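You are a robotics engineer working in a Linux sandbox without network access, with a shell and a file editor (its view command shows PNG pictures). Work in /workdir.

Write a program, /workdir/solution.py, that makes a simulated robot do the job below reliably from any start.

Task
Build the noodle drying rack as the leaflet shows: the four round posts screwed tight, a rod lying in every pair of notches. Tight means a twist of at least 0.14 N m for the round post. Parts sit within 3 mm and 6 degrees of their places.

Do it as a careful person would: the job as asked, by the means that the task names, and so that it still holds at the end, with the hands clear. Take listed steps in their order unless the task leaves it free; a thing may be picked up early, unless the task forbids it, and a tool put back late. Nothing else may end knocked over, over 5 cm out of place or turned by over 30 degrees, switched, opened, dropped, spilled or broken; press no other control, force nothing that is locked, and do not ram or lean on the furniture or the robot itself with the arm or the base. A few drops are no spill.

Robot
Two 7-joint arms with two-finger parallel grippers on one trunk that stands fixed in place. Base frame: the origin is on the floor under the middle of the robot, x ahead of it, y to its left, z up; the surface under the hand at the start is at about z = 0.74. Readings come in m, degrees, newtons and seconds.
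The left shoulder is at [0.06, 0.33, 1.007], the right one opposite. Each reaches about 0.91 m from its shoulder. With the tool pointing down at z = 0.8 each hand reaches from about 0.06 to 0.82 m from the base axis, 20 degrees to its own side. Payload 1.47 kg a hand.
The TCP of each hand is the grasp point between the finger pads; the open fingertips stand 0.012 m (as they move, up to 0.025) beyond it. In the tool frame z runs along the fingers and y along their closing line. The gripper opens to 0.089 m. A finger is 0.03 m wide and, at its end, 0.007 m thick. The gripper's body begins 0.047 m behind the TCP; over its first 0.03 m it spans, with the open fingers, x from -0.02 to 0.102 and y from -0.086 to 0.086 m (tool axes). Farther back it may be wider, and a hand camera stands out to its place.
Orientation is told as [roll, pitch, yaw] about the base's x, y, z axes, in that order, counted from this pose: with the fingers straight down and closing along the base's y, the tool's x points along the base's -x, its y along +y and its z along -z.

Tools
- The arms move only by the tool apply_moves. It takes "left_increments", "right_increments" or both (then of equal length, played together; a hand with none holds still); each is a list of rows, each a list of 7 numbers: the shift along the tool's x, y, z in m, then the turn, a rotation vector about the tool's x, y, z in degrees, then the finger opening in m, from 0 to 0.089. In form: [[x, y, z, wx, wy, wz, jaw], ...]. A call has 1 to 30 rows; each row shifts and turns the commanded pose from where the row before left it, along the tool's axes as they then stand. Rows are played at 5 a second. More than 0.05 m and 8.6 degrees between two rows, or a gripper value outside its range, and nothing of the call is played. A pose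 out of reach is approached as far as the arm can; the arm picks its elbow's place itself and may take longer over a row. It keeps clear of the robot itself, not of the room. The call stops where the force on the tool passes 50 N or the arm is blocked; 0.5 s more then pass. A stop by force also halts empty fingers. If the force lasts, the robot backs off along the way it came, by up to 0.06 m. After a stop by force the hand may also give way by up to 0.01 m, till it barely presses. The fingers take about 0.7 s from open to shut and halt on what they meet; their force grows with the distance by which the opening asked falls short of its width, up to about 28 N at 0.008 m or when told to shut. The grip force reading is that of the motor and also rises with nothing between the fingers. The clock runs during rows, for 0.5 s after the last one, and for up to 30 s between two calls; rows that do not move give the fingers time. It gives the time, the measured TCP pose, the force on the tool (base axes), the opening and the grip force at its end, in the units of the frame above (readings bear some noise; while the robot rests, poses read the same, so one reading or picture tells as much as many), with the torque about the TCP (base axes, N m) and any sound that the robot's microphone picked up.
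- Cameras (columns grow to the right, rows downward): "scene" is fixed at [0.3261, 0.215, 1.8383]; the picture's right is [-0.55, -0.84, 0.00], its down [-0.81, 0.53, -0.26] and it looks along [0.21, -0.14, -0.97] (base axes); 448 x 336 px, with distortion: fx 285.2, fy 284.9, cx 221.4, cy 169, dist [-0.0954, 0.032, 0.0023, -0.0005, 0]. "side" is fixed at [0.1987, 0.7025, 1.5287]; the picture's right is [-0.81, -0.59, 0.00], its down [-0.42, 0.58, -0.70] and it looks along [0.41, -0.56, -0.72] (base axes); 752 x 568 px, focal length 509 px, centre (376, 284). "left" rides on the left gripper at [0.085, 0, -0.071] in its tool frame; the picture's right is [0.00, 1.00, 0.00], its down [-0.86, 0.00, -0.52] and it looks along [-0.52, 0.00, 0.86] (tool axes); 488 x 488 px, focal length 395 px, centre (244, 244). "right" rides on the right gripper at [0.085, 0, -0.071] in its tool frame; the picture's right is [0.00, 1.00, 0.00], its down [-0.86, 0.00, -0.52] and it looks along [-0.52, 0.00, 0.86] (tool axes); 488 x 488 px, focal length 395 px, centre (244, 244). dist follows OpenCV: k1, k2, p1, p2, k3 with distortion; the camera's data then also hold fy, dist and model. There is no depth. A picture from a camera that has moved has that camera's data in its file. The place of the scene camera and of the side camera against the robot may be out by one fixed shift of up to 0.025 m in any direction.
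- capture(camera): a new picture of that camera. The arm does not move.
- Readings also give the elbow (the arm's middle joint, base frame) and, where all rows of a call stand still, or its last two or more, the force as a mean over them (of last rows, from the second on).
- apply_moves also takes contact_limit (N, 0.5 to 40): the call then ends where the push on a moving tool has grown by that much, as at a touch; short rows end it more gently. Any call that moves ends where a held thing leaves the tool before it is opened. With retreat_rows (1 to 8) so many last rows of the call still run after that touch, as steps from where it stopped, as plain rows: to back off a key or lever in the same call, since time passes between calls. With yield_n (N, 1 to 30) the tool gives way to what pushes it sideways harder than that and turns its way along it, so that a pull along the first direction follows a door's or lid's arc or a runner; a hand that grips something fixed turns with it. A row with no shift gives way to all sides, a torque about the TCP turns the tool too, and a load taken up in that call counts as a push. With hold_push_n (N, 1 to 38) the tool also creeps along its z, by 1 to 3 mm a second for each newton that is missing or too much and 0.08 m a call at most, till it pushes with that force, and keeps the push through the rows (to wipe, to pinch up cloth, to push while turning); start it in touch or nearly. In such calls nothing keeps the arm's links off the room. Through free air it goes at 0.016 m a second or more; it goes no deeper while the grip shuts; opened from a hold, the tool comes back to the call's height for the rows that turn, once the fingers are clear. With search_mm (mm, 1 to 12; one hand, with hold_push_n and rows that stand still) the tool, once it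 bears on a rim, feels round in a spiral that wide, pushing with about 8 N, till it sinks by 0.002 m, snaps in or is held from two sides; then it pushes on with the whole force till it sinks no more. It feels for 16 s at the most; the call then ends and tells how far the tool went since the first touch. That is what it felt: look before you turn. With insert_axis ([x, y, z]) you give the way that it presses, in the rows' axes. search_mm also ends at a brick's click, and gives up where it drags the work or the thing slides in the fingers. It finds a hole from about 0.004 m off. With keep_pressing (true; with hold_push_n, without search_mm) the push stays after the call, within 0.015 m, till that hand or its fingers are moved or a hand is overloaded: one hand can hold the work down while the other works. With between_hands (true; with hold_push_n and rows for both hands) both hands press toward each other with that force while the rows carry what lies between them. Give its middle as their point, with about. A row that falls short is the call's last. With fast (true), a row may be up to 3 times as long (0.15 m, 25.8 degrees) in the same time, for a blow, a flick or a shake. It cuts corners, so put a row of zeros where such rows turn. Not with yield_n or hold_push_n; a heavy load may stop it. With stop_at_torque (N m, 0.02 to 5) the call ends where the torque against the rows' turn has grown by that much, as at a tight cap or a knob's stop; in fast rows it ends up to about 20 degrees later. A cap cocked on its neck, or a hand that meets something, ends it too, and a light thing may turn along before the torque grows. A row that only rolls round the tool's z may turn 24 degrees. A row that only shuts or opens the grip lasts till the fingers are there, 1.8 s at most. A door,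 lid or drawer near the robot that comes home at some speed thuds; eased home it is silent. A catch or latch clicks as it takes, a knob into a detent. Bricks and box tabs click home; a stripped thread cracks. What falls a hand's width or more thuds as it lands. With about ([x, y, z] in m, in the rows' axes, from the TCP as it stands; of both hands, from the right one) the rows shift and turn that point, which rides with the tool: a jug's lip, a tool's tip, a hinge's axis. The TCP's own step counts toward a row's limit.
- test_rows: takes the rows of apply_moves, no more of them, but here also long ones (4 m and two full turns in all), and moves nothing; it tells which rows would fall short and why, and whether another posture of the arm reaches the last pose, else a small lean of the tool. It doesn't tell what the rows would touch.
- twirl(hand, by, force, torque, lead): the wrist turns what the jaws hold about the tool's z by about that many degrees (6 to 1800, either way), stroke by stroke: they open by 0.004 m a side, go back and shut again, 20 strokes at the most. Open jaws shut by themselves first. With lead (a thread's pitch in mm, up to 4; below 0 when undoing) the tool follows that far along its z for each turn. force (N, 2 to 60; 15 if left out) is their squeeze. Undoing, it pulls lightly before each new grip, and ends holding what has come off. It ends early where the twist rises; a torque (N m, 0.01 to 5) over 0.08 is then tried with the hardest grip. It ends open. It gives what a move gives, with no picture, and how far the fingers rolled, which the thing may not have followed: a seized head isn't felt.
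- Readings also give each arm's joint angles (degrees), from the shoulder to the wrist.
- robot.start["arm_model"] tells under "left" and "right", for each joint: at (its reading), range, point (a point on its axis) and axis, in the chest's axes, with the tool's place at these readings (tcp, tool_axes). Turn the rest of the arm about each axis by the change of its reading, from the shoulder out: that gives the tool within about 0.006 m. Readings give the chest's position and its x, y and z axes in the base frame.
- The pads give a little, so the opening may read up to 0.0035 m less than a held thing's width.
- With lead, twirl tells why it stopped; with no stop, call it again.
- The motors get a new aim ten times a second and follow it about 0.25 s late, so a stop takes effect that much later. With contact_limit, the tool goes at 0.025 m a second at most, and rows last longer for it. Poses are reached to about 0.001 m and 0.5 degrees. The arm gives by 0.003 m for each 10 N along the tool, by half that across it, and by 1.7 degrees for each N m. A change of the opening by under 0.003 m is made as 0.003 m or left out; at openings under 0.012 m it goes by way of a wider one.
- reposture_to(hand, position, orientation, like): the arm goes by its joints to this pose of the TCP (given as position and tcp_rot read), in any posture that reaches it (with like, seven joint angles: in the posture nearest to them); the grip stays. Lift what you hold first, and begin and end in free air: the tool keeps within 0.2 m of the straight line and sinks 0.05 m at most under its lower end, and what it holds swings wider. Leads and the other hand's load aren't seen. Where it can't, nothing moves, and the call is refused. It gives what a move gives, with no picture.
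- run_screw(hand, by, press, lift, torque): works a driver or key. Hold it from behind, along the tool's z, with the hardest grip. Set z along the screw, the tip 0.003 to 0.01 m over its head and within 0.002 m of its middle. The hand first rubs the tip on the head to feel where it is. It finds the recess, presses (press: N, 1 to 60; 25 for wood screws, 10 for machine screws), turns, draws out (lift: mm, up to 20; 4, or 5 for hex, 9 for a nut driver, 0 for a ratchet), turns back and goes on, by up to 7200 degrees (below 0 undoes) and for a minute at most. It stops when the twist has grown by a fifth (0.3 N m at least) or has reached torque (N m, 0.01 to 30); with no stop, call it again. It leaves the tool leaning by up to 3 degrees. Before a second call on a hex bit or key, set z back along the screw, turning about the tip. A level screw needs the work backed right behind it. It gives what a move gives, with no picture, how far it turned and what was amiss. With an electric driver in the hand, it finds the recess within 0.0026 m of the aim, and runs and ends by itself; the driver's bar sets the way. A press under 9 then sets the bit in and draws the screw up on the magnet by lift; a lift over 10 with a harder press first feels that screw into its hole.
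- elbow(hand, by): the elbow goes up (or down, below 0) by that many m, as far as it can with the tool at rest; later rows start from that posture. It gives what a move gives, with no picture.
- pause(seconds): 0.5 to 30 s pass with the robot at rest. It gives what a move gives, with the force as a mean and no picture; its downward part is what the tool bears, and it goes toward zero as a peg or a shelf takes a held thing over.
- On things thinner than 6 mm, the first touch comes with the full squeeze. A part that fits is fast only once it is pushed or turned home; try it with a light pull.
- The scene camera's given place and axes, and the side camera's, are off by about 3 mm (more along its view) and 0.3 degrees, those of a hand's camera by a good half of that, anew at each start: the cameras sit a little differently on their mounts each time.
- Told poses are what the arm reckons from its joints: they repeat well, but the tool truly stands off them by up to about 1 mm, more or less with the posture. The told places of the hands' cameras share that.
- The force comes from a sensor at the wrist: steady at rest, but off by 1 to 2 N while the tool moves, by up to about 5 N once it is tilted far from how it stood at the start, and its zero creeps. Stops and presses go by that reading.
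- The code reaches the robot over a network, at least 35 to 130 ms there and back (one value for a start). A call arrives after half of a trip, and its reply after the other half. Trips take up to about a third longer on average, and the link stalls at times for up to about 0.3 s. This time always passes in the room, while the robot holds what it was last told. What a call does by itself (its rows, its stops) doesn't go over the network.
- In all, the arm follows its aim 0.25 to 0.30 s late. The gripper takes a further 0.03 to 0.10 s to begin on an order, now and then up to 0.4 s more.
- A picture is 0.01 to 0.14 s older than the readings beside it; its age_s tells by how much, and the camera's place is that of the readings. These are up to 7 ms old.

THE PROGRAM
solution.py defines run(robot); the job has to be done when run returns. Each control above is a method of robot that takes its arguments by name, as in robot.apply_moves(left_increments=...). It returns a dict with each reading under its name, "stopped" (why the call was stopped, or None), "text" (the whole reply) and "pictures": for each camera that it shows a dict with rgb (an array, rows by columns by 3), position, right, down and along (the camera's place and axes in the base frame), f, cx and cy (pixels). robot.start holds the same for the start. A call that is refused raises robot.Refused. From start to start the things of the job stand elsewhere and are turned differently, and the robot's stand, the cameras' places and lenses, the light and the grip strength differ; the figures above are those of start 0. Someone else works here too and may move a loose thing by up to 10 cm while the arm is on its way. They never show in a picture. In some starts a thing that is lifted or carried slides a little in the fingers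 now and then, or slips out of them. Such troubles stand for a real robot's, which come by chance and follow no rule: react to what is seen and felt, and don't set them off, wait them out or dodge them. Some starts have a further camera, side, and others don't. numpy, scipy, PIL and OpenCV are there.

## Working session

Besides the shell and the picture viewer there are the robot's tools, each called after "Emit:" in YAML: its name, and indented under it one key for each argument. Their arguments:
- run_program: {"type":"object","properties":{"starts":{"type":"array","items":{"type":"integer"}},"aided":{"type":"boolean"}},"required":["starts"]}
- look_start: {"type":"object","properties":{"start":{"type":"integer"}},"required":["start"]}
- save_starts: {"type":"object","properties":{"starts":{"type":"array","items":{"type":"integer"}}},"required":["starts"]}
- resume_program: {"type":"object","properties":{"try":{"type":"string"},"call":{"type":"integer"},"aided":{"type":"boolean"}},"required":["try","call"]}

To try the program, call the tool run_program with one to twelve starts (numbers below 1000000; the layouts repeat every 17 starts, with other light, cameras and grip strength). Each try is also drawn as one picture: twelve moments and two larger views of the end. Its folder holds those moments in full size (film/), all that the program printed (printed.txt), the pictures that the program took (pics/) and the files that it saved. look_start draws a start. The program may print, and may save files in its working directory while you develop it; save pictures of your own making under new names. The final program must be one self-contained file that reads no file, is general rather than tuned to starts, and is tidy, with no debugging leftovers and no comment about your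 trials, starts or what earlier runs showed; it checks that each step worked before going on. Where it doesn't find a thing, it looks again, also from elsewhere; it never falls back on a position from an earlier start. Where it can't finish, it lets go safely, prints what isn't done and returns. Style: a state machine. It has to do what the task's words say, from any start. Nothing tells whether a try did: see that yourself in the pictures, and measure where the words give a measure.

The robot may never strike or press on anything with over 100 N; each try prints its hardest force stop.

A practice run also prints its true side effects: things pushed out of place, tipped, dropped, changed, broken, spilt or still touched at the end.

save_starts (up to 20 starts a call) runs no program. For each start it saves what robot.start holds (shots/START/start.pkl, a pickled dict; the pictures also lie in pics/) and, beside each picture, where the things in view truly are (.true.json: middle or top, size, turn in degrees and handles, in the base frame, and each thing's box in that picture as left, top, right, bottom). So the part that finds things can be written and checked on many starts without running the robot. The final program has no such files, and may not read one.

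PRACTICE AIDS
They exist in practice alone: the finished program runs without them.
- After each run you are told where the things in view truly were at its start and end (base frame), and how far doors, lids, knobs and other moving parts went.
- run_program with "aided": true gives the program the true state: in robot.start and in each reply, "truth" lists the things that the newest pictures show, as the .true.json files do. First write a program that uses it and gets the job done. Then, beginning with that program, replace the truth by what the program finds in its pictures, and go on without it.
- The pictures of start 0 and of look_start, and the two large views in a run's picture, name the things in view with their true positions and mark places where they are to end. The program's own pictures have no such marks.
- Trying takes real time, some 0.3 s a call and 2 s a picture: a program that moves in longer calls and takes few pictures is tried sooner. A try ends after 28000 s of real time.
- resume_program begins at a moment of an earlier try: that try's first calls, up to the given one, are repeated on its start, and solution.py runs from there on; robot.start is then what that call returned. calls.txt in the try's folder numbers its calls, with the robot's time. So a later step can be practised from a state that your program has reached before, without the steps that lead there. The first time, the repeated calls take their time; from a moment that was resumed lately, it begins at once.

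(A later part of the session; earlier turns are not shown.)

```bash
cd /workdir; cat src/a_head.py src/b_parts.py; cat dev/r6.py
```

```text
"""Builds the noodle drying rack with two arms and their hand cameras.

The job is a state machine (see Builder).  Parts are found and measured by fitting
edge models to the pictures; each one is picked, carried, set in place by feel and
then checked by eye.  Lengths are in metres, angles in degrees, poses are 4 x 4 matrices.
"""
import contextlib
import enum
import functools
import itertools
from collections import namedtuple

import cv2
import numpy as np
from scipy.spatial.transform import Rotation


# ---------------------------------------------------------------- geometry

X, Y, Z = np.eye(3)
FINGERS_DOWN = np.diag([-1.0, 1.0, -1.0])


def turn(axis, degrees=1.0):
    """Rotation matrix about `axis`, by its length times `degrees`."""
    return cv2.Rodrigues(np.radians(np.asarray(axis, float) * degrees))[0]


def pose(position=(0, 0, 0), rotation=None):
    result = np.eye(4)
    result[:3, 3] = position
    if rotation is not None:
        result[:3, :3] = rotation
    return result


def inverse(a):
    return pose(-a[:3, :3].T @ a[:3, 3], a[:3, :3].T)


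def shifted(a, by):
    result = a.copy()
    result[..., :3, 3] += by
    return result


def turned(a, centre, axis, degrees):
    """Pose `a` turned about a line through `centre`."""
    return pose(centre, turn(axis, degrees)) @ shifted(a, -np.asarray(centre))


def carried(a, points):
    """Points given in frame `a`, expressed in that frame's parent."""
    return np.asarray(points, float) @ a[:3, :3].T + a[:3, 3]


def rotation_vector(rotation):
    return Rotation.from_matrix(rotation).as_rotvec(degrees=True)


def length(v):
    return np.linalg.norm(v, axis=-1)


def unit(v):
    return v / np.maximum(length(v), 1e-12)[..., None]


def wrapped(angle, period=360.0):
    return (angle + period / 2) % period - period / 2


def heading(v):
    return np.degrees(np.arctan2(v[..., 1], v[..., 0]))


def toward(angle):
    return np.array([np.cos(np.radians(angle)), np.sin(np.radians(angle)), 0.0])


def angle_between(a, b):
    return np.degrees(np.arccos(np.clip(unit(a) @ unit(b), -1.0, 1.0)))


def likeness(poses, to):
    """How much the axes of the poses are like those of `to`: 3 where they are the same."""
    return np.sum(np.asarray(poses)[..., :3, :3] * to[:3, :3], (-2, -1))


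def nearest(poses, to):
    return np.argmax(likeness(poses, to))


def hand_rotation(yaw, lean=(0.0, 0.0)):
    """Tool axes for fingers turned by `yaw` and leaning by the horizontal vector `lean`."""
    return turn([lean[1], -lean[0], 0.0]) @ turn(Z, yaw) @ FINGERS_DOWN


def yaw_of(tool):
    """The yaw that `hand_rotation` takes, for one tool pose or a stack of them."""
    across, fingers = tool[..., :3, 0], tool[..., :3, 2]
    return heading(-across - (fingers - Z) * across[..., 2:] / (1.0001 - fingers[..., 2:]))


def lean_of(tool):
    """The lean that `hand_rotation` takes, for one tool pose or a stack of them."""
    return unit(tool[..., :2, 2]) * angle_between(tool[..., :3, 2], -Z)[..., None]


# ---------------------------------------------------------------- the parts

TABLE, TRAY, BASE_TOP = 0.740, 0.748, 0.766
BASE_HALF = np.array([0.150, 0.110])
HOLES = [(x, y) for x in (-0.125, 0.125) for y in (-0.085, 0.085)]
NOTCHES = (-0.051, -0.017, 0.017, 0.051)
POST, RAIL_BODY, ROD_RADIUS = 0.095, 0.016, 0.006
TENON, STUD, PIN = 0.014, 0.028, 0.024
POST_HALF = 0.01087     # as a post with its eased edges shows in a picture


class Shape:
    """A body made of convex solids, with points along its edges and a chain of balls for clearance."""

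    def __init__(self, name):
        self.name = name
        self.solids, self.flanks = [], []
        self.edges, self.balls = np.zeros((0, 4, 3)), np.zeros((0, 4))

    def edge(self, a, b, face, other_face, spacing=0.004):
        count = max(1, round(length(b - a) / spacing))
        samples = [[a + (b - a) * (k + 0.5) / count, unit(b - a), face, other_face] for k in range(count)]
        self.edges = np.concatenate([self.edges, samples])

    def prism(self, profile, half_width, middle=0.0, glued=False):
        """A convex (x, z) polygon drawn out along y; if glued, its first side lies on another solid."""
        corners = np.array([[x, middle, z] for x, z in profile])
        normals = unit(np.cross(np.roll(corners, -1, 0) - corners, Y))
        normals *= np.sign(np.sum(normals * (corners - corners.mean(0)), 1))[:, None]
        for k, (a, b) in enumerate(zip(corners, np.roll(corners, -1, 0))):
            self.edge(a - half_width * Y, a + half_width * Y, normals[k], normals[k - 1])
            for side in (-1, 1) if k or not glued else ():
                self.edge(a + side * half_width * Y, b + side * half_width * Y, normals[k], side * Y)
        offsets = np.append(np.sum(normals * corners, 1), [half_width + middle, half_width - middle])
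        self.solids.append((np.vstack([normals, Y, -Y]), offsets))
        return self

    def box(self, x, y, z):
        profile = [(x[0], z[0]), (x[1], z[0]), (x[1], z[1]), (x[0], z[1])]
        return self.prism(profile, abs(y[1] - y[0]) / 2, (y[0] + y[1]) / 2)

    def ring(self, centre, axis, radius, sides, slopes=(90.0, 90.0)):
        """A round edge between two faces whose normals rise toward `axis` by these angles."""
        across = turn(axis, 180.0 / sides) @ np.roll(axis, 1)
        for k in range(sides):
            out = turn(axis, 360.0 * (k + 0.5) / sides) @ across
            along = np.cross(axis, out) * radius * np.tan(np.pi / sides)
            middle = np.asarray(centre) + radius * out
            faces = [toward(slope)[0] * out + toward(slope)[1] * axis for slope in slopes]
            self.edge(middle - along, middle + along, *faces, spacing=0.003)
        return self

    def lathe(self, *profile):
        """A convex solid turned about z, from (radius, height) points in rising order."""
        profile = np.array(profile)
        slopes = [-90.0, *(heading(np.diff(profile, axis=0)) - 90.0), 90.0]
        normals, offsets = [-Z, Z], [-profile[0, 1], profile[-1, 1]]
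        for (radius, height), below, above in zip(profile, slopes, slopes[1:]):
            self.ring(height * Z, Z, radius, 16 if radius > 0.005 else 6, (below, above))
        for low, high, slope in zip(profile, profile[1:], slopes[1:]):
            out, up, _ = toward(slope)
            normals += [out * toward(angle) + up * Z for angle in range(0, 360, 30)]
            offsets += [0.965 * low[0] * out + low[1] * up] * 12
            count = max(1, round(length(high - low) / 0.004))
            self.flanks += [(*(low + (high - low) * (k + 0.5) / count), out, up) for k in range(count)]
        self.solids.append((np.array(normals), np.array(offsets)))
        return self

    def chain(self, radius, low, high, x=0.0, y=0.0):
        heights = np.linspace(low, high, 1 + int(np.ceil((high - low) / 0.008)))
        self.balls = np.vstack([self.balls, [[x, y, z, radius] for z in heights]])
        return self

    def outline(self, eye):
        """Points and directions of the edges that face an eye at `eye`."""
        sight = unit(eye - self.edges[:, 0])
        facing = np.einsum("nk,nfk->nf", sight, self.edges[:, 2:]).max(1) > 0.03
        points, directions = [self.edges[facing, 0]], [self.edges[facing, 1]]
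        radius, height, out, up = np.reshape(self.flanks, (-1, 4, 1)).transpose(1, 0, 2)
        cosine = (radius * out + (height - eye[2]) * up) / (out * length(eye[:2]) + 1e-9)
        grazed = np.abs(cosine[:, 0]) < 1.0
        for side in (-1, 1):
            ahead = toward(heading(eye))
            rim = cosine * ahead + side * np.sqrt(np.maximum(1 - cosine ** 2, 0.0)) * np.cross(Z, ahead)
            points.append((radius * rim + height * Z)[grazed])
            directions.append((out * Z - up * rim)[grazed])
        return np.concatenate(points), np.concatenate(directions)

    def hides(self, eye, points, margin):
        """Which points lie behind the body, grown by `margin`, as seen from `eye`."""
        hidden = np.zeros(len(points), bool)
        for normals, offsets in self.solids:
            rate = (points - eye) @ normals.T
            crossing = (offsets + margin - normals @ eye) / np.where(rate == 0, 1e-12, rate)
            enters = np.where(rate < 0, crossing, 0.0).max(1)
            leaves = np.where(rate >= 0, crossing, 1.0).min(1)
            hidden |= enters < np.minimum(leaves, 1.0)
        return hidden


def base_shape():
    """Origin in the middle of the top face, x along the long side."""
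    shape = Shape("base").box((-BASE_HALF[0], BASE_HALF[0]), (-BASE_HALF[1], BASE_HALF[1]), (TABLE - BASE_TOP, 0.0))
    for x, y in HOLES:
        shape.ring((x, y, 0.0), Z, 0.00735, 4)
    for x, y in itertools.product((-0.1, 0.0, 0.1), (-0.06, 0.0, 0.06)):
        shape.chain(0.013, -0.013, -0.013, x, y)
    return shape


def rim_shape():
    """The upper edge of the base, as something to keep clear of."""
    shape, corners = Shape("rim"), BASE_HALF * [(1, 1), (-1, 1), (-1, -1), (1, -1)]
    for x, y in np.linspace(corners, np.roll(corners, 1, 0), 32, endpoint=False).reshape(-1, 2):
        shape.chain(0.001, 0.0, 0.0, x, y)
    return shape


def square_post_shape():
    """Origin in the middle of the shoulder, z toward the stud."""
    shape = Shape("square post").box((-POST_HALF, POST_HALF), (-POST_HALF, POST_HALF), (0.0, POST))
    shape.box((-0.007, 0.007), (-0.007, 0.007), (-TENON, 0.0)).lathe((0.003, POST), (0.003, POST + STUD - 0.001))
    return shape.chain(0.007, -0.007, 0.0).chain(0.012, 0.011, POST - 0.011).chain(0.003, POST, POST + STUD - 0.003)


def round_post_shape():
    """Origin in the middle of the threaded end, z toward the pin."""
    shape = Shape("round post").lathe((POST_HALF, 0.001), (POST_HALF, POST - 0.001))
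    shape.lathe((0.003, POST), (0.003, POST + PIN - 0.001))
    return shape.chain(0.011, 0.010, POST - 0.010).chain(0.003, POST, POST + PIN - 0.003)


def rail_shape():
    """Origin in the middle of the underside, x toward the teeth, z along the rail."""
    shape = Shape("rail").box((0.0, RAIL_BODY), (-0.011, 0.011), (-0.102, 0.102))
    tooth = [(0.016, 0.007), (0.016, 0.012), (0.025, 0.012), (0.025, 0.009), (0.023, 0.007)]
    for notch, side in itertools.product(NOTCHES, (-1, 1)):
        shape.prism([(x, notch + side * z) for x, z in tooth], 0.011, glued=True)
    for z in (-0.085, 0.085):
        shape.ring((RAIL_BODY, 0, z), X, 0.0041, 10).ring((0, 0, z), -X, 0.0041, 10)
    for y in (-0.003, 0.003):
        shape.chain(0.008, -0.094, 0.094, 0.008, y).chain(0.008, -0.056, 0.056, 0.017, y)
    return shape


def rod_shape():
    """Origin in the middle, z along the rod."""
    head = [(ROD_RADIUS, 0.1418), (0.0085, 0.144), (0.0085, 0.1515), (0.005, 0.155)]
    shape = Shape("rod").lathe((ROD_RADIUS, -0.1418), (ROD_RADIUS, 0.1418)).chain(ROD_RADIUS, -0.140, 0.140)
    shape.lathe(*head).lathe(*[(radius, -height) for radius, height in reversed(head)])
    return shape.chain(0.0085, -0.148, -0.148).chain(0.0085, 0.148, 0.148)


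BASE, RIM, SQUARE_POST, ROUND_POST, RAIL, ROD = (
    base_shape(), rim_shape(), square_post_shape(), round_post_shape(), rail_shape(), rod_shape())


class Part:
    """A thing of some shape and where it is believed to be."""

    def __init__(self, shape, where):
        self.shape, self.pose = shape, where

    @property
    def middle(self):
        return carried(self.pose, self.shape.balls[:, :3].mean(0))

    def balls(self):
        return np.column_stack([carried(self.pose, self.shape.balls[:, :3]), self.shape.balls[:, 3]])


def finger_tip(opening):
    """How far the fingertips stand beyond the tool point."""
    return np.interp(opening, (0.03, 0.05, 0.07, 0.089), (0.025, 0.023, 0.019, 0.012))


@functools.lru_cache(maxsize=64)
def hand_boxes(opening):
    """The hand as boxes (x, y and z ranges) in the tool frame: fingers first, then links, palm, camera, wrist."""
    inner, tip = opening / 2, finger_tip(opening)
    knuckle = np.interp(opening, (0.0, 0.089), (0.054, 0.086))
    finger = [((-0.015, 0.015), (inner, inner + 0.007), (tip - 0.010, tip)),
              ((-0.015, 0.015), (inner, inner + 0.012), (tip - 0.040, tip - 0.010)),
              ((-0.015, 0.015), (inner + 0.002, inner + 0.020), (-0.047, tip - 0.040)),
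              ((-0.010, 0.010), (inner + 0.012, (inner + 0.020 + knuckle) / 2), (-0.060, tip - 0.050)),
              ((-0.008, 0.008), (inner + 0.012, knuckle), (-0.080, tip - 0.060))]
    boxes = [(x, sorted(side * np.array(y)), z) for x, y, z in finger for side in (-1, 1)]
    return np.array(boxes + [((-0.028, 0.028), (-0.053, 0.053), (-0.080, -0.046)),
                             ((-0.056, 0.040), (-0.053, 0.053), (-0.180, -0.077)),
                             ((0.040, 0.104), (-0.018, 0.018), (-0.120, -0.056)),
                             ((-0.065, 0.065), (-0.065, 0.065), (-0.300, -0.180))])


@functools.lru_cache(maxsize=64)
def hand_corners(opening):
    return np.array([corner for box in hand_boxes(opening) for corner in itertools.product(*box)])


def hand_gap(boxes, tool, balls):
    """The smallest gap between some of the hand's boxes and any of the balls."""
    balls = balls[length(balls[:, :3] - carried(tool, (0, 0, -0.1))) < 0.25]
    local = carried(inverse(tool), balls[:, :3])[:, None]
    gaps = length(np.maximum(np.maximum(boxes[..., 0] - local, local - boxes[..., 1]), 0.0)) - balls[:, 3:]
    return gaps.min(initial=1.0)


def fingers(tool, opening):
    """The fingers as a part, for what they hide from the camera."""
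    shape = Shape("fingers")
    for box in hand_boxes(opening)[:10]:
        shape.solids.append((np.vstack([np.eye(3), -np.eye(3)]), np.concatenate([box[:, 1], -box[:, 0]])))
    return Part(shape, tool)

"""r6.py run -> dev/in_<run>.pkl: every inspect call (scene before, views), by replay"""
import sys; sys.path.insert(0,'/workdir/dev')
import replay,pickle,numpy as np,io,contextlib,cv2
run=sys.argv[1]
m,robot=replay.load('/workdir/runs/'+run)
P=lambda p:(p.shape.name,p.pose.copy()) if p else None
vi=m.View.__init__
def init(s,picture,in_hand,camera,mount,balance):
    vi(s,picture,in_hand,camera,mount,balance); s.src=(picture,in_hand[0].pose,in_hand[0].opening,camera,mount,balance)
m.View.__init__=init
fi=m.fingers
def fingers(tool,opening):
    p=fi(tool,opening); p.opening=opening; return p
m.fingers=fingers
OUT=[]
rr=m.Scene.refit_rack
def refit(sc,views,*a):
    if len(views)==4 and len(sc.rack())>=11:
        OUT.append(dict(call=robot.i,base=sc.base.pose.copy(),loose=[P(p) for p in sc.loose],slots=[(P(s.part),s.tight) for s in sc.slots],holders=sc.holders,ground=sc.ground.__dict__ if not OUT else None,
          views=[({**v.src[0],'rgb':cv2.imencode('.png',v.src[0]['rgb'])[1]},*v.src[1:]) for v in views]))
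    return rr(sc,views,*a)
m.Scene.refit_rack=refit
buf=io.StringIO()
with contextlib.redirect_stdout(buf): m.run(robot,dump=False)
pickle.dump(OUT,open(f'/workdir/dev/in_{run}.pkl','wb')); print(run,len(OUT),robot.i,len(robot.calls),'DIVERGED' in buf.getvalue())
```

```bash
cd /workdir; cat src/c_vision.py src/c2_search.py
```

```text
# ---------------------------------------------------------------- measuring in pictures

FAINT_EDGE = 0.03       # change of brightness per pixel, as a share of the brightness
GLARE = 245
FIELD_STEP = 1 / 3      # edge fields are kept as whole numbers of this size
TABLE_TONE = np.array([1.255, 1.0, 0.715])
Fit = namedtuple("Fit", "motion score seen mount")


def edge_field(image):
    """Colour gradients as a doubled-angle vector field, so that an edge's sign does not matter."""
    gx, gy = (np.atleast_3d(cv2.Sobel(image, cv2.CV_32F, *order, scale=0.125)) for order in ((1, 0), (0, 1)))
    return np.dstack([(gx * gx - gy * gy).mean(2), (2 * gx * gy).mean(2)])


def material(colour):
    """Which colours are those of plain wood, and which those of the red-brown rails."""
    red, green, blue = np.moveaxis(colour + 1.0, -1, 0)
    warmth, redness = (red - blue) / (red + blue), (red - green) / (red + green)
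    warm = (warmth > 0.12) & (redness > 0.24 * warmth)
    return warm & (redness <= 0.56 * warmth), warm & (redness > 0.56 * warmth)


def white_balance(pictures):
    """Gains that give the table top, the commonest warm colour, its usual tone."""
    colours = np.concatenate([picture["rgb"][:280:4, ::4].reshape(-1, 3) for picture in pictures]) + 1.0
    colours = colours[colours.max(1) < GLARE]
    ratios = colours / colours[:, 1:2]
    warmth = ratios[:, 0] / ratios[:, 2]
    return TABLE_TONE / np.median(ratios[warmth > np.median(warmth) * 0.9], 0)


def true_colour(rgb, balance):
    """The balanced picture; where its red has burnt out, that is restored as for wood."""
    colour = (rgb * balance).astype(np.float32)
    red, green, blue = np.moveaxis(colour, -1, 0)
    as_wood = green * np.minimum((green / (blue + 1.0)) ** 0.55, 1.3)
    colour[..., 0] = np.where(rgb[..., 0] > GLARE, np.maximum(red, as_wood), red)
    return colour


def saturated(squared_contrast, faint=FAINT_EDGE):
    squared_contrast = np.maximum(squared_contrast, 0.0)
    return squared_contrast / (squared_contrast + faint ** 2)


def sampled(image, pixels):
    pixels = pixels.astype(np.float32)
    return cv2.remap(image, pixels[..., 0], pixels[..., 1], cv2.INTER_LINEAR, borderMode=cv2.BORDER_REPLICATE)


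class View:
    """A hand camera's picture, with its place and with what the hand itself hides."""

    def __init__(self, picture, in_hand, camera, mount, balance):
        axes = np.column_stack([picture["right"], picture["down"], picture["along"]])
        self.pose = pose(picture["position"], Rotation.from_matrix(axes).as_matrix()) @ mount
        self.focal, self.centre = picture["f"], np.array([picture["cx"], picture["cy"]]) - 0.5
        self.colour = true_colour(picture["rgb"], balance)
        self.in_hand, self.camera = in_hand, camera
        self.light = cv2.GaussianBlur(self.colour.mean(2), (0, 0), 3) + 20
        fine = cv2.GaussianBlur(cv2.resize(self.colour, None, fx=2, fy=2, interpolation=cv2.INTER_CUBIC), (0, 0), 1.3)
        warmth = (fine[..., 0] - fine[..., 2]) / (fine[..., 0] + fine[..., 2] + 40)     # wood may be as bright as a tray
        field = edge_field(fine) + edge_field(warmth) * cv2.resize(2 * self.light, None, fx=2, fy=2)[..., None] ** 2
        self.field = np.rint(np.clip(4 * field / FIELD_STEP, -32767, 32767)).astype(np.int16)

    def project(self, points):
        local = carried(inverse(self.pose), points)
        return self.centre + self.focal * local[..., :2] / np.maximum(local[..., 2:], 1e-3)

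    def covers(self, pixels, border=4):
        return np.all((pixels > border) & (pixels < np.array(self.light.shape[::-1]) - 1 - border), -1)

    def unhidden(self, points, parts, margin):
        free = np.ones(len(points), bool)
        for part in parts:
            frame = inverse(part.pose)
            free[free] = ~part.shape.hides(carried(frame, self.pose[:3, 3]), carried(frame, points[free]), margin)
        return free

    def silhouette(self, parts):
        """A mask of the pixels that show `parts`, with their rims."""
        mask = np.zeros(self.light.shape, np.uint8)
        for part in parts:
            balls = part.balls()
            depths = carried(inverse(self.pose), balls[:, :3])[:, 2]
            for pixel, radius, depth in zip(self.project(balls[:, :3]), balls[:, 3], depths):
                if depth > 0.05:
                    cv2.circle(mask, np.rint(pixel).astype(int).tolist(), int(self.focal * (radius + 0.002) / depth + 1.5), 1, -1)
        return mask

    def outline(self, parts, others):
        """Visible edge points of `parts` in the room, and the edges' normals in the picture."""
        points, directions = [], []
        for part in parts:
            local, along = part.shape.outline(carried(inverse(part.pose), self.pose[:3, 3]))
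            points.append(carried(part.pose, local))
            directions.append(along @ part.pose[:3, :3].T)
        points, directions = np.concatenate(points), np.concatenate(directions)
        run = self.project(points + 1e-3 * directions) - self.project(points)
        keep = self.covers(self.project(points)) & (length(run) > 0.15)
        keep[keep] = self.unhidden(points[keep], parts, -0.0003)
        keep[keep] = self.unhidden(points[keep], self.in_hand, 0.002)
        keep[keep] = self.unhidden(points[keep], others, 0.0002)
        return points[keep], unit(run[keep]) @ np.array([[0.0, 1.0], [-1.0, 0.0]])

    def contrast(self, pixels, normals, offsets):
        """Squared contrast of edges along `normals`, at `offsets` pixels from `pixels`."""
        field = FIELD_STEP * sampled(self.field, 2 * (pixels[:, None] + offsets[:, None] * normals[:, None]) + 0.5)
        nx, ny = normals.T[..., None]
        return (field[..., 0] * (nx * nx - ny * ny) + field[..., 1] * 2 * nx * ny) / sampled(self.light, pixels[:, None]) ** 2


def small_motion(values, frame):
    """A shift (m) and a turn (degrees) along the axes of `frame` and about its origin."""
    axes, origin = frame[:3, :3], frame[:3, 3]
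    spin = turn(axes @ values[3:6])
    return pose(origin - spin @ origin + axes @ values[:3], spin)


def edge_peaks(contrast, offsets):
    """Strength and exact offset of the local maxima along each row of `contrast`."""
    level = np.sqrt(np.maximum(contrast, 0.0))
    before, after = np.roll(level, 1, 1), np.roll(level, -1, 1)
    is_peak = (level > before) & (level >= after)
    is_peak[:, [0, -1]] = False
    shift = 0.5 * (after - before) / np.maximum(2 * level - before - after, 1e-9)
    return saturated(contrast) * is_peak, offsets + np.clip(shift, -0.5, 0.5) * (offsets[1] - offsets[0])


def best_guess(strength, offsets, slopes):
    """Of many trial motions, in units of the spread, the one that lays the outline on most edges."""
    random = np.random.default_rng(0)
    best = np.zeros(slopes.shape[1])
    rows = np.arange(len(slopes))[::1 + len(slopes) // 300]
    for scale, blur in ((1.0, 1.6), (0.35, 1.0)):
        width = blur / (offsets[1] - offsets[0])
        reach = np.arange(-int(3 * width), int(3 * width) + 1)
        near = np.max([np.roll(strength[rows], k, 1) * np.exp(-0.5 * (k / width) ** 2) for k in reach], 0)
        trials = best + scale * np.vstack([0 * best, random.normal(size=(3000, len(best)))])
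        columns = np.rint((trials @ slopes[rows].T - offsets[0]) / (offsets[1] - offsets[0])).astype(int)
        merit = near[np.arange(len(rows)), np.clip(columns, 0, len(offsets) - 1)].mean(1)
        best = trials[np.argmax(merit - 0.004 * np.sum(trials ** 2, 1))]
    return best


def fit(parts, views, others, frame, spread, within=np.inf, mount_spread=None):
    """The rigid motion of `parts` that best lays their outlines on the edges in `views`.

    `spread` gives the expected shifts and turns along the axes of `frame`; only edges `within` that distance
    of its origin count.  With `mount_spread` the camera's place on the hand is fitted as well.
    """
    spread = np.concatenate([spread, np.zeros(6) if mount_spread is None else mount_spread])
    free = np.flatnonzero(spread)
    state = np.zeros(len(free))

    def motions(values):
        full = np.zeros(12)
        full[free] = values * spread[free]
        return small_motion(full[:6], frame), small_motion(full[6:], np.eye(4))

    def pixels_at(values, view, points):
        motion, mount = motions(values)
        return view.project(carried(view.pose @ inverse(view.pose @ mount) @ motion, points))

    score, seen = 0.0, 0
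    for searching in (True, False, False):
        motion = motions(state)[0]
        moved = [Part(part.shape, motion @ part.pose) for part in parts]
        samples = []
        for view in views:
            points, normals = view.outline(moved, others)
            points = carried(inverse(motion), points)
            close = length(points - frame[:3, 3]) < within
            if close.sum() >= 8:
                points, normals = points[close], normals[close]
                pixels = pixels_at(state, view, points)
                slopes = [np.sum((pixels_at(state + 0.01 * step, view, points) - pixels) * normals, 1) / 0.01
                          for step in np.eye(len(free))]
                samples.append((view, pixels, normals, np.column_stack(slopes)))
        if not samples:
            return Fit(np.eye(4), 0.0, 0, np.eye(4))
        slopes = np.concatenate([sample[3] for sample in samples])
        span = np.clip(np.ceil(2.5 * length(slopes).max()), 6, 60) if searching else 6
        offsets = np.arange(-span, span + 0.1, 0.5)
        strength, place = edge_peaks(np.concatenate([view.contrast(pixels, normals, offsets)
                                                     for view, pixels, normals, _ in samples]), offsets)
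        change = best_guess(strength, offsets, slopes) if searching else np.zeros(len(free))
        rows = np.arange(len(slopes))
        for tolerance in (2.0, 1.5, 1.2, 1.0, 0.8, 0.8):
            support = strength * np.exp(-0.5 * ((place - (slopes @ change)[:, None]) / tolerance) ** 2)
            choice = support.argmax(1)
            weight = support[rows, choice]
            weighted = slopes.T * weight / 1.5 ** 2
            change = np.linalg.solve(weighted @ slopes + np.eye(len(free)), weighted @ place[rows, choice] - state)
        state, score, seen = state + change, weight.mean(), len(rows)
    motion, mount = motions(state)
    return Fit(motion, score, seen, mount)


# ---------------------------------------------------------------- searching the table

CELL = 0.002
FEATURES = ("upright", "wood", "red wood")
EDGE_HEADINGS = range(0, 180, 15)
LYING = np.array([[0.0, 0.0, 1.0], [0.0, -1.0, 0.0], [1.0, 0.0, 0.0]])     # z along the table, x up

# How a part can rest: its axes, the height of its origin over what carries it, and the headings to try.
Rest = namedtuple("Rest", "rotation height headings")
STANDING = {SQUARE_POST: Rest(np.eye(3), TENON, range(0, 90, 10)), ROUND_POST: Rest(np.eye(3), 0.0, [0])}
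RESTS = {BASE: [Rest(np.eye(3), BASE_TOP - TABLE, np.arange(0, 180, 1.5))],
         SQUARE_POST: [STANDING[SQUARE_POST], Rest(LYING, 0.011, range(0, 360, 4))],
         ROUND_POST: [STANDING[ROUND_POST], Rest(LYING, 0.011, range(0, 360, 4))],
         RAIL: [Rest(LYING, 0.0, range(0, 180, 3)), Rest(LYING @ turn(Z, 90), 0.011, range(0, 360, 3)),
                Rest(LYING @ turn(Z, 180), 0.025, range(0, 180, 3))],
         ROD: [Rest(LYING, 0.012, np.arange(0, 180, 1.5))]}


def leaning_rests(shape):
    """The ways in which a part can lie with one end propped up on something."""
    span = np.ptp(shape.balls[:, 2])
    lifts = np.arange(0.018, (0.8 if shape is ROD else 0.6) * span, 0.018)
    for rest, lift in itertools.product(RESTS[shape], [*lifts, *-lifts] if shape in STANDING else lifts):
        if rest is not STANDING.get(shape):
            rotation = turn(Y, np.degrees(np.arcsin(lift / span))) @ rest.rotation
            yield Rest(rotation, -np.min(shape.edges[:, 0] @ rotation[2]), np.arange(0, 360, rest.headings[1]))


def spread_out(items, count):
    return items[np.linspace(0, len(items) - 1, count).astype(int)]


def mean_at(maps, offsets):
    """For every cell, the mean of the maps' values (bytes) at their offsets from that cell, from 0 to 1."""
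    total = np.zeros(maps[0].shape, np.uint16)
    rows, columns = total.shape
    for values, (i, j) in zip(maps, np.rint(offsets[:, :2] / CELL).astype(int)):
        source = values[max(i, 0):rows + min(i, 0), max(j, 0):columns + min(j, 0)]
        total[max(-i, 0):rows - max(i, 0), max(-j, 0):columns - max(j, 0)] += source
    return total / np.float32(255 * len(maps))


class Survey:
    """Several views laid onto level planes, to look for resting parts where none of the `known` ones is."""

    grid = np.dstack(np.meshgrid(np.arange(0.24, 0.96, CELL), np.arange(-0.76, 0.76, CELL), indexing="ij"))

    def __init__(self, views, known=()):
        self.views = views
        self.unexplained = [1 - view.silhouette(known) for view in views]
        self.levels = {}

    def layers(self, height):
        """For each view: the cells it spans, its colours there and where they count."""
        points = np.dstack([self.grid, np.full(self.grid.shape[:2], height)])
        for view, unexplained in zip(self.views, self.unexplained):
            coarse = points[::4, ::4]
            valid = view.covers(view.project(coarse), 6)
            valid[valid] = view.unhidden(coarse[valid], view.in_hand, 0.003)
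            if valid.sum() > 20:
                cells = tuple(slice(4 * index.min(), 4 * index.max() + 1) for index in np.nonzero(valid))
                pixels = view.project(points[cells])
                valid = np.kron(valid, np.ones((4, 4), np.uint8))[cells]
                valid = cv2.erode(valid, np.ones((3, 3))) * view.covers(pixels) * sampled(unexplained, pixels)
                yield view, cells, sampled(cv2.GaussianBlur(view.colour, (0, 0), 0.8), pixels), valid

    def colours(self, height):
        total, count = np.zeros((*self.grid.shape[:2], 3)), np.zeros(self.grid.shape[:2])
        for _, cells, colour, valid in self.layers(height):
            total[cells] += colour * valid[..., None]
            count[cells] += valid
        return total / np.maximum(count, 1)[..., None]

    def evidence(self, level):
        """Maps of how well the views agree, at a height (cm), on each of the FEATURES and EDGE_HEADINGS."""
        if level not in self.levels:
            total, count = np.zeros((*self.grid.shape[:2], 5), np.float32), np.zeros(self.grid.shape[:2], np.float32)
            for view, cells, colour, valid in self.layers(level / 100):
                field = edge_field(colour) / (cv2.GaussianBlur(colour.mean(2), (0, 0), 2)[..., None] + 20) ** 2
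                field = unit(field) * saturated(length(field), 1.5 * FAINT_EDGE)[..., None]
                away = 2 * np.radians(heading(self.grid[cells] - view.pose[:2, 3]))
                upright = field[..., 0] * np.cos(away) - field[..., 1] * np.sin(away)
                total[cells] += np.dstack([upright, *material(colour), field]) * valid[..., None]
                count[cells] += valid
            total /= count[..., None] + 0.3
            maps = {feature: total[..., k] for k, feature in enumerate(FEATURES)}
            maps.update({angle: total[..., 3:] @ toward(-2 * angle)[:2].astype(np.float32) for angle in EDGE_HEADINGS})
            self.levels[level] = {kind: cv2.convertScaleAbs(cv2.GaussianBlur(np.maximum(values, 0.0), (0, 0), 0.7), alpha=255)
                                  for kind, values in maps.items()}
        return self.levels[level]

    def support(self, points, kinds, height):
        """For a part's origin over every cell, the mean evidence at its `points`."""
        maps = [self.evidence(round(100 * (height + point[2])))[kind] for point, kind in zip(points, kinds)]
        return mean_at(maps, points)

    def candidates(self, shape, rest, floor, count, area=True):
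        """The likeliest poses of `shape` resting in this way on something at height `floor`, in the cells of `area`."""
        above = rest.rotation.T @ (3.0 * Z + 0.001 * X)
        points, directions = shape.outline(above)
        keep = ~shape.hides(above, points, -0.0003) & (np.abs(directions @ rest.rotation[2]) < 0.8)
        points, directions = points[keep] @ rest.rotation.T, directions[keep] @ rest.rotation.T
        groups = [np.flatnonzero((np.abs(directions[:, 0]) > 0.7) == lengthwise) for lengthwise in (True, False)]
        chosen = np.concatenate([spread_out(group, size) for group, size in zip(groups, (40, 24))])
        corners = np.array(list(itertools.product((-0.011, 0.011), (-0.011, 0.011), np.arange(0.01, POST, 0.02))))
        inside = spread_out(shape.balls[shape.balls[:, 3] > 0.005, :3], 9) @ rest.rotation.T
        height = floor + rest.height
        best, best_heading = np.zeros((2, *self.grid.shape[:2]), np.float32)
        for angle in rest.headings:
            headings = 15 * (np.rint((heading(directions[chosen]) + angle) / 15).astype(int) % 12)
            total = self.support(points[chosen] @ turn(Z, angle).T, headings, height)
            if rest is STANDING[SQUARE_POST]:
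                total = 0.35 * total + self.support(corners @ turn(Z, angle).T, itertools.repeat("upright"), height)
            total *= self.support(inside @ turn(Z, angle).T, itertools.repeat(FEATURES[1 + (shape is RAIL)]), height)
            best_heading[total > best] = angle
            best = np.maximum(best, total)
        peaks = np.argwhere((best == cv2.dilate(best, np.ones((9, 9)))) & (best > 0.08) & area)
        peaks = peaks[np.argsort(-best[tuple(peaks.T)])[:count]]
        return [Part(shape, pose([*self.grid[i, j], height], turn(Z, best_heading[i, j]) @ rest.rotation))
                for i, j in peaks]


def from_one_camera(part, views):
    """The views of the camera that sees more of the part; the two arms never quite agree."""
    groups = [[view for view in views if view.camera == camera] for camera in ("left", "right")]
    return max(groups, key=lambda group: sum(view.covers(view.project(part.balls()[:, :3])).mean() for view in group))


def has_its_colour(part, score, views, others):
    """Whether the part's place shows the part's colour; the better its outline matched, the less of that is asked."""
    right = []
    for view in views:
        balls = part.balls()[part.shape.balls[:, 3] > 0.005]
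        points = balls[:, :3] + balls[:, 3:] * unit(view.pose[:3, 3] - balls[:, :3])
        points = points[view.covers(view.project(points))]
        points = points[view.unhidden(points, view.in_hand + others, 0.002)]
        if len(points):
            right.extend(material(sampled(view.colour, view.project(points)[None])[0])[part.shape is RAIL])
    return np.mean(right or [0]) > np.interp(score, (0.5, 0.65, 0.8), (0.6, 0.25, -0.05))


def lowest(part):
    return np.min(part.balls() @ (0, 0, 1, -1))


def overlap(a, b):
    """How deep two parts reach into each other (below zero: the gap between them)."""
    first, second = a.balls(), b.balls()
    depth = (first[:, 3:] + second[:, 3] - length(first[:, None, :3] - second[:, :3])).max()
    return depth - np.clip(depth, 0.0, 0.009) if {a.shape, b.shape} == {ROD, RAIL} else depth      # a rod fits between teeth
```

```bash
cd /workdir; cat src/e_scene.py
```

```text
# ---------------------------------------------------------------- what is where

STOCK = {RAIL: 4, ROD: 8, ROUND_POST: 4, SQUARE_POST: 4}
SURE_FIT, GOOD_FIT, FAIR_FIT = 0.58, 0.45, 0.35
THREAD, PITCH = 0.0042, 0.001       # a round post slides onto its stud up to THREAD above its seat
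TOLERANCE = {SQUARE_POST: 0.0027, ROUND_POST: 0.0021, RAIL: 0.0022, ROD: 0.0018}
MAX_CORRECTIONS = 4


class Slot:
    """A place on the rack; `entry` is how far above it a part first meets what holds it."""

    def __init__(self, step, shape, place, entry, supports=()):
        self.step, self.shape, self.place, self.entry, self.supports = step, shape, place, entry, supports
        self.part, self.tight = None, False
        self.correction = None      # the shift that the part needs although it sits on its supports
        self.attempts, self.corrections = 0, 0

    def fill(self, part):
        self.part, self.tight, self.correction = part, False, None

    def ask_for(self, correction):
        self.correction = correction if self.corrections < MAX_CORRECTIONS else None

    @property
    def done(self):
        return self.part is not None and self.correction is None and (self.tight or self.shape is not ROUND_POST)

    def __str__(self):
        return f"step {self.step}, {self.shape.name} at {np.round(self.place[:3, 3], 3).tolist()} on the base"


def rack_slots():
    """The places of all parts, by the steps of the leaflet (step 1 is the base itself)."""
    slots, holders = [], [[]] * 4
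    for step, shape, level in ((2, SQUARE_POST, 0.0), (5, ROUND_POST, POST + RAIL_BODY)):
        into, onto = (TENON, STUD) if shape is SQUARE_POST else (STUD - RAIL_BODY, PIN)
        posts = [Slot(step, shape, pose((x, y, level)), into, below) for (x, y), below in zip(HOLES, holders)]
        rails = [Slot(step + 1, RAIL, pose((pair[0].place[0, 3], 0.0, level + POST), turn(Z, 90) @ LYING), onto, pair)
                 for pair in (posts[:2], posts[2:])]
        rods = [Slot(step + 2, ROD, pose((0.0, y, level + POST + RAIL_BODY + ROD_RADIUS), LYING), 0.009, rails)
                for y in NOTCHES]
        slots, holders = slots + posts + rails + rods, [[post] for post in posts]
    return slots


class Ground:
    """Heights of the table, the trays and other things, taken from their colours."""

    def __init__(self, views, base, parts):
        parts = [part for part in parts if lowest(part) > (TABLE + TRAY) / 2]
        colour = Survey(views, parts).colours((TABLE + TRAY) / 2)
        wooden = np.logical_or(*material(colour)).astype(np.uint8)
        edge = int(np.median(np.argmax(cv2.erode(wooden, np.ones((9, 1))), 0))) - 4
        self.edge = Survey.grid[max(edge, 0), 0, 0]
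        on_base = outside_base(base.pose, np.dstack([Survey.grid, wooden])) < 0.006
        other = ((wooden == 0) & ~on_base & (Survey.grid[..., 0] > self.edge + 0.004)).astype(np.uint8)
        other = cv2.morphologyEx(other, cv2.MORPH_CLOSE, np.ones((3, 3)))
        bulky = cv2.morphologyEx(other, cv2.MORPH_OPEN, np.ones((21, 21)))
        labels, trays = cv2.connectedComponents(bulky)[1], np.zeros_like(other)
        under_parts = [labels[self.cells(part.middle)] for part in parts]
        for label in {label for label in under_parts if label and under_parts.count(label) > 2}:
            corners = cv2.boxPoints(cv2.minAreaRect(cv2.findNonZero((labels == label).astype(np.uint8))))
            cv2.fillConvexPoly(trays, np.rint(corners).astype(np.int32), 1)
        elsewhere = 1 - cv2.dilate(trays, np.ones((9, 9)))
        things = cv2.dilate(bulky * elsewhere, np.ones((31, 31))) * other * elsewhere
        things = cv2.morphologyEx(things, cv2.MORPH_CLOSE, np.ones((61, 61)))       # closed over wood-coloured print
        depth = cv2.distanceTransform(things, cv2.DIST_L2, 3) * CELL
        self.heights = np.where(trays, TRAY, TABLE + things * np.minimum(0.02 + 1.5 * depth, 0.2)).astype(np.float32)
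        self.room = cv2.distanceTransform((self.heights < TABLE + 0.001).astype(np.uint8), cv2.DIST_L2, 3) * CELL
        self.heights = cv2.dilate(self.heights, np.ones((3, 3)))

    @staticmethod
    def cells(points):
        index = np.rint((np.asarray(points)[..., :2] - Survey.grid[0, 0]) / CELL).astype(int)
        return tuple(np.moveaxis(np.clip(index, 0, np.array(Survey.grid.shape[:2]) - 1), -1, 0))


def rail_roll(rail):
    return angle_between(rail[:3, 0], Z)


def outside_base(base, points):
    """How far points lie outside the outline of the base at pose `base`."""
    return np.max(np.abs(carried(inverse(base), points)[..., :2]) - BASE_HALF, -1)


class Scene:
    """The base, the parts on it and the loose ones, kept up to date from pictures."""

    def __init__(self):
        self.base, self.ground = None, None
        self.slots, self.loose = rack_slots(), []
        self.holders = np.zeros((0, 4))      # cups, pegs and cradles on the trays, as balls
        self.mirages = []                    # matches that a closer look did not bear out
        self.snags = []                      # tool poses at which a move was stopped
        self.shut_in = None                  # the loose part for whose sake rods are taken out of the rack

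    def rack(self):
        return [self.base] + [slot.part for slot in self.slots if slot.part]

    def others(self, *parts):
        return [part for part in self.rack() + self.loose if part not in parts]

    def missing(self, shape):
        return STOCK[shape] - sum(part.shape is shape for part in self.others())

    def supplier(self, arms, shape):
        """The arm that has the loose parts of this shape at hand."""
        stock = [part.middle for part in self.loose if part.shape is shape] or [self.base.middle]
        return min(arms, key=lambda arm: length(arm.shoulder - np.mean(stock, 0)))

    def height(self, points):
        on_base = outside_base(self.base.pose, points) < 0.003
        return np.maximum(self.ground.heights[Ground.cells(points)], BASE_TOP * on_base)

    def forget(self, part):
        self.loose = [other for other in self.loose if other is not part]
        for slot in self.slots:
            if slot.part is part:
                slot.fill(None)

    def obstacles(self, *but):
        parts = [Part(RIM, part.pose) if part is self.base else part for part in self.others(*but)]
        return np.vstack([self.holders] + [part.balls() for part in parts])

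    def open_space(self, *but):
        """For every cell of the ground, how far around it is level and bare."""
        heights = self.height(np.dstack([Survey.grid, self.ground.heights])).astype(np.float32)
        bare = (cv2.morphologyEx(heights, cv2.MORPH_GRADIENT, np.ones((3, 3))) < 0.002) & (heights < BASE_TOP + 0.001)
        bare &= Survey.grid[..., 0] > self.ground.edge
        bare[Ground.cells(self.obstacles(*but))] = False
        return cv2.distanceTransform(bare.astype(np.uint8), cv2.DIST_L2, 3) * CELL

    def headroom(self, tool, opening):
        """How far the hand stays above the ground."""
        corners = carried(tool, hand_corners(opening))
        return np.min(corners[:, 2] - self.height(corners))

    def clearance(self, arm, tool, opening, obstacles, load=None):
        """The smallest gap between the arm, with what it holds, and everything else; the ground may come closer."""
        gap = min(hand_gap(hand_boxes(opening), tool, obstacles), arm.forearm_gap(tool, obstacles),
                  self.headroom(tool, opening) + 0.003)
        return min(gap, self.part_clearance(Part(load.shape, tool @ load.pose), obstacles)) if load else gap

    def part_clearance(self, part, obstacles, sagging=False):
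        """The smallest gap around a held part; if `sagging`, also when it slides down and tips in the fingers."""
        balls = part.balls()[::2]
        sag = sagging * (0.014 + 0.5 * length(balls[:, :2] - part.middle[:2]))
        offsets = balls[:, None, :3] - obstacles[:, :3]
        offsets[..., 2] -= np.clip(offsets[..., 2], 0.0, sag[:, None])
        gaps = length(offsets) - balls[:, 3:] - obstacles[:, 3]
        return min(gaps.min(initial=1.0), np.min(balls[:, 2] - balls[:, 3] - sag - self.height(balls[:, :3])))

    def misgiving(self, tools):
        """A cost for tool poses like those at which a move was stopped."""
        return sum(3.0 * (length((tools - snag)[..., :2, 3]) < 0.02) * (likeness(tools, snag) > 2.95) for snag in self.snags)

    def target(self, slot):
        """Where the slot's part belongs, going by the parts that carry it."""
        place = self.base.pose @ slot.place
        supports = [support.part for support in slot.supports if support.part]
        if not supports:
            return place
        if slot.shape is ROD:
            points = [min(carried(rail.pose, [(RAIL_BODY, 0, notch) for notch in NOTCHES]),
                          key=lambda point: length(point - place[:3, 3])) for rail in supports]
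        else:
            points = [carried(post.pose, (0, 0, POST + 0.02)) for post in supports]
        shift = (np.mean(points, 0) - place[:3, 3]) * (1, 1, 0)
        if slot.shape is ROD:
            shift -= place[:3, 2] * (shift @ place[:3, 2])
        if len(points) == 2:
            place = turned(place, place[:3, 3], Z, wrapped(heading(points[1] - points[0]) - heading(place[:3, 2]), 180))
        return shifted(place, shift)

    def offset(self, slot, part):
        return part.middle - Part(slot.shape, self.base.pose @ slot.place).middle

    def misplacement(self, slot, part):
        """How far the part is from the slot's place; infinite unless it sits on the slot's supports."""
        offset, axis = self.offset(slot, part), (self.base.pose @ slot.place)[:3, 2]
        if slot.shape in STANDING:      # a post cannot sink below its seat
            seated = offset[2] < 0.004 + THREAD * (slot.shape is ROUND_POST)
        else:                           # both ends have to be in line with their notches or pins
            reach, play, rise = (0.125, 0.0055, 0.007) if slot.shape is ROD else (0.085, 0.009, 0.004)
            aside = np.abs(np.array([offset, reach * part.pose[:3, 2]]) @ np.cross(Z, axis)).sum()
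            seated = aside < play and abs(offset[2]) < rise and (slot.shape is ROD or rail_roll(part.pose) < 5.0)
        level = abs(wrapped(angle_between(part.pose[:3, 2], axis), 180)) < 5.0
        return length(offset[:2]) if seated and level and length(offset[:2]) < 0.011 else np.inf

    def way_home(self, slot):
        """The level shift that brings the slot's part to its place; a rod can only go lengthwise."""
        way, axis = -self.offset(slot, slot.part) * (1, 1, 0), (self.base.pose @ slot.place)[:3, 2]
        return axis * (way @ axis) if slot.shape is ROD else way

    def measure(self, part, views, shift, spin):
        """Where a resting part is in a close look, if it is near where it was thought to be; else None."""
        spread, others = [shift, shift, 0.0007, 0.4, 0.4, spin], self.others(part)
        found = fit([part], views, others, pose(part.middle), spread)
        result = Part(part.shape, found.motion @ part.pose)
        if found.score < FAIR_FIT or not has_its_colour(result, found.score, views, others):
            return None
        for step in (-0.034, -0.017, 0.017, 0.034) if part.shape is RAIL else ():      # its teeth repeat
            rival = Part(RAIL, result.pose @ pose(step * Z))
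            if fit([rival], views, others, pose(rival.middle), spread).score > found.score + 0.04:
                return None
        return result.pose

    def locate(self, part, views, shift, tilt, least=GOOD_FIT):
        """Fits a part's pose, searching on where the match is a poor one; returns the score, or 0 if not found."""
        roll = 0.0 if part.shape in (ROUND_POST, ROD) else tilt
        vaguest = [0.002, 0.002, 0.0005, 0, 0, 12.0] if part.shape is SQUARE_POST else [0.0005, 0.0005, 0.008, 0, 0, 0]
        best, views = Fit(np.eye(4), 0.0, 0, None), from_one_camera(part, views)
        for stage, spread in enumerate(([shift] * 3 + [tilt, tilt, roll], vaguest,
                                        [1.5 * shift] * 3 + [3 * tilt, 3 * tilt, 6 * roll], [0.001] * 3 + [1.0, 1.0, roll])):
            if stage == 0 or stage == 1 and part.shape is ROD or 0.2 < best.score < 0.66:
                trial = Part(part.shape, best.motion @ part.pose)
                found = fit([trial], views, self.others(part), pose(trial.middle, trial.pose[:3, :3]), spread)
                if found.score > best.score and found.seen > 30:
                    best = found._replace(motion=found.motion @ best.motion)
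        moved = Part(part.shape, best.motion @ part.pose)
        if best.score < least or lowest(moved) < TABLE - 0.004:
            return 0.0
        if not has_its_colour(moved, best.score, views, self.others(part)):
            return 0.0
        part.pose = moved.pose
        return best.score

    def sight_rack(self, views, focus, shift=0.002, spin=0.7, within=np.inf):
        """The motion from where the rack is believed to stand to where these views show it; None if they do not."""
        found = fit(self.rack(), views, self.loose, pose(focus), [shift, shift, 0.0005, 0.0, 0.0, spin], within)
        return found.motion if found.score > FAIR_FIT else None

    def refit_rack(self, views, shift=0.002, spin=0.7):
        """Measures anew where the base stands, with everything on it; tells whether it was seen."""
        motion = self.sight_rack(views, self.base.middle, shift, spin)
        if motion is not None:
            self.move_rack(shifted(motion, (BASE_TOP - (motion @ self.base.pose)[2, 3]) * Z))
        return motion is not None

    def move_rack(self, motion):
        riders = [part for part in self.loose if outside_base(self.base.pose, part.middle) < 0.0]
        for part in self.rack() + riders:
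            part.pose = motion @ part.pose

    def find_base(self, views):
        """Looks for the base all over the table; what stands on it goes along."""
        best = Fit(None, FAIR_FIT, 0, None)
        for guess in Survey(views).candidates(BASE, RESTS[BASE][0], TABLE, 6):
            found = fit([guess], views, [], guess.pose, [0.004, 0.004, 0.0, 0.0, 0.0, 1.5])
            if found.score > best.score:
                best = found._replace(motion=found.motion @ guess.pose)
        if best.motion is None:
            return False
        self.base = self.base or Part(BASE, best.motion)
        flip = pose(rotation=turn(Z, 180 * (best.motion[:3, 0] @ self.base.pose[:3, 0] < 0)))
        self.move_rack(best.motion @ flip @ inverse(self.base.pose))
        return True

    def is_borne(self, part):
        """Whether the part rests low down, on the base or on other parts, and reaches into nothing."""
        balls, contact = part.balls(), max(overlap(part, other) for other in self.others(part))
        outside = outside_base(self.base.pose, balls[:, :3])
        if np.any((outside < -0.004) & (balls[:, 2] < BASE_TOP - 0.008 * (part.shape is SQUARE_POST))):
            return False
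        if contact > 0.005 or self.ground and np.mean(self.ground.heights[Ground.cells(balls)] > TRAY + 0.005) > 0.2:
            return False
        return lowest(part) < (BASE_TOP + 0.006 if outside.min() < 0.0 else TRAY + 0.016) or contact > -0.005

    def find_loose(self, views, shape, floors, rests, tries):
        """Matches for the missing parts of one shape, each with its score."""
        survey, matches = Survey(views, self.others(self.base)), []
        area = self.ground is None or self.ground.heights < TRAY + 0.005
        for floor, rest in itertools.product(floors, rests):
            for guess in survey.candidates(shape, rest, floor, tries * (1 + self.missing(shape)), area):
                contact = max(overlap(guess, other) for other in self.others())
                if floor <= BASE_TOP or contact > -0.008:
                    score = self.locate(guess, views, 0.003, 1.5)
                    if score and self.is_borne(guess):
                        matches.append((score, guess))
        return matches

    def doubt(self, part):
        """How much less a match counts where there was a false one before, or along the base's rim, which looks alike."""
        along_rim = np.median(np.abs(outside_base(self.base.pose, part.balls()[:, :3]))) < 0.016
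        return 0.1 * (along_rim + sum(length(part.middle - mirage.middle) < 0.008 for mirage in self.mirages))

    def admit(self, matches, least):
        """Takes the best matches for real parts, as long as some are missing and there is room for them."""
        for score, part in sorted(((score - self.doubt(part), part) for score, part in matches), key=lambda match: -match[0]):
            vacant = part not in self.loose and all(overlap(part, other) < 0.005 for other in self.others())
            if score > least and self.missing(part.shape) > 0 and vacant:
                self.loose.append(part)

    def take_stock(self, views):
        """Keeps the loose parts that are still in place and looks for the others, in likely places first."""
        matches = [(self.locate(part, views, 0.002, 1.0, FAIR_FIT + 0.04), part) for part in self.loose]
        self.loose = [part for score, part in matches if score and not self.is_astray(part)]
        self.admit(matches, SURE_FIT)
        for slot in filter(self.may_have_caught, self.slots):
            part = Part(slot.shape, self.target(slot))
            if self.locate(part, views, 0.0015, 0.7, GOOD_FIT + 0.05) and np.isfinite(self.misplacement(slot, part)):
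                slot.fill(part)
        on_rack = sorted({BASE_TOP + slot.place[2, 3] + 0.022 for slot in self.slots if slot.part and slot.shape is RAIL})
        stages = (([TRAY - 0.001], lambda shape: RESTS[shape][:1], 3),
                  ([TRAY - 0.004, BASE_TOP] + on_rack, RESTS.get, 3),
                  ([TRAY - 0.003, BASE_TOP], leaning_rests, 1))
        for (floors, rests, tries), shape in itertools.product(stages, STOCK):
            if self.missing(shape) > 0:
                matches += self.find_loose(views, shape, floors, rests(shape), tries)
                self.admit(matches, SURE_FIT)
        for slot, angle in itertools.product(self.slots, range(0, 360, 30)):        # a post may be stuck askew
            if slot.shape in STANDING and self.may_have_caught(slot):
                mouth = shifted(self.target(slot), 0.7 * slot.entry * Z)
                part = Part(slot.shape, turned(mouth, mouth[:3, 3], toward(angle), 15.0))
                if self.locate(part, views, 0.003, 3.0, SURE_FIT) and length((part.pose - mouth)[:3, 3]) < 0.01:
                    self.loose.append(part)
        self.admit(matches, GOOD_FIT)

    def may_have_caught(self, slot):
        """Whether a missing part could have dropped into the slot."""
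        supported = all(support.part for support in slot.supports)
        return not slot.part and supported and self.missing(slot.shape) > 0 and not self.occupants(slot)

    def covered(self, slot):
        """Whether other parts of the rack rest on the slot's part or hide it."""
        return any(slot in other.supports or other.shape is slot.shape is ROD and other.step > slot.step
                   for other in self.slots if other.part)

    def frames_at_rest(self):
        """Whether no frame is due to be shifted and no screwing is under way; either makes the rods creep."""
        return (all(slot.correction is None for slot in self.slots if slot.shape is not ROD)
                and len({slot.done for slot in self.slots if slot.shape is ROUND_POST}) == 1)

    def review(self, views):
        """Measures the topmost parts of the rack and notes which of them are gone, unseated or shifted."""
        for slot in reversed(self.slots):
            if not slot.part or self.covered(slot):
                continue
            part, slot.correction = slot.part, None
            if not self.locate(part, views, 0.0015, 0.7, FAIR_FIT):
                print(f"{slot}: not seen there")
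                slot.fill(None)
                continue
            error = self.misplacement(slot, part)
            if np.isinf(error):
                if not slot.tight:
                    print(f"{slot}: not seated")
                    slot.fill(None)
                    self.loose.append(part)
            elif slot.shape is ROD:     # its height is hard to see, and it follows the frames when they are set right
                part.pose = shifted(self.target(slot), -self.way_home(slot))
                if error > TOLERANCE[ROD] and length(self.way_home(slot)) > 0.001 and self.frames_at_rest():
                    slot.ask_for(self.way_home(slot))
            elif error > TOLERANCE[slot.shape]:
                slot.ask_for(self.way_home(slot))
            elif slot.shape in STANDING:
                part.pose = shifted(self.base.pose @ slot.place, THREAD * (slot.shape is ROUND_POST and not slot.tight) * Z)

    def occupants(self, slot):
        """The loose parts that lie where the slot's part belongs, or that it would shut in again."""
        return [part for part in self.loose if overlap(part, Part(slot.shape, self.target(slot))) > -0.002
                or slot.shape is ROD and part is self.shut_in]

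    def free_rods(self):
        """The rods in the rack that can be lifted straight out of it."""
        top = max((slot.step for slot in self.slots if slot.part and slot.shape is RAIL), default=0)
        return [slot.part for slot in self.slots if slot.part and slot.shape is ROD and slot.step > top]

    def is_astray(self, part):
        """Whether the loose part lies off the trays or by the base, where the growing rack may shut it in."""
        return abs(self.height(part.middle) - TRAY) > 0.002 or outside_base(self.base.pose, part.balls()[:, :3]).min() < 0.02

    def note_holders(self):
        """Remembers the cups, pegs and cradles that the parts rest in at the start."""
        for part in self.loose:
            if part.shape in (SQUARE_POST, ROUND_POST) and part.pose[2, 2] > 0.98:
                radius = 0.013 if part.shape is SQUARE_POST else 0.005
                self.holders = np.vstack([self.holders, [*part.pose[:2, 3], TRAY + 0.004, radius]])
            elif part.shape is ROD and part.pose[2, 3] > TRAY + 0.011:
                cradles = carried(part.pose, [(0, 0, -0.11), (0, 0, 0.11)]) - 0.008 * Z
                self.holders = np.vstack([self.holders, np.column_stack([cradles, (0.011, 0.011)])])
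```

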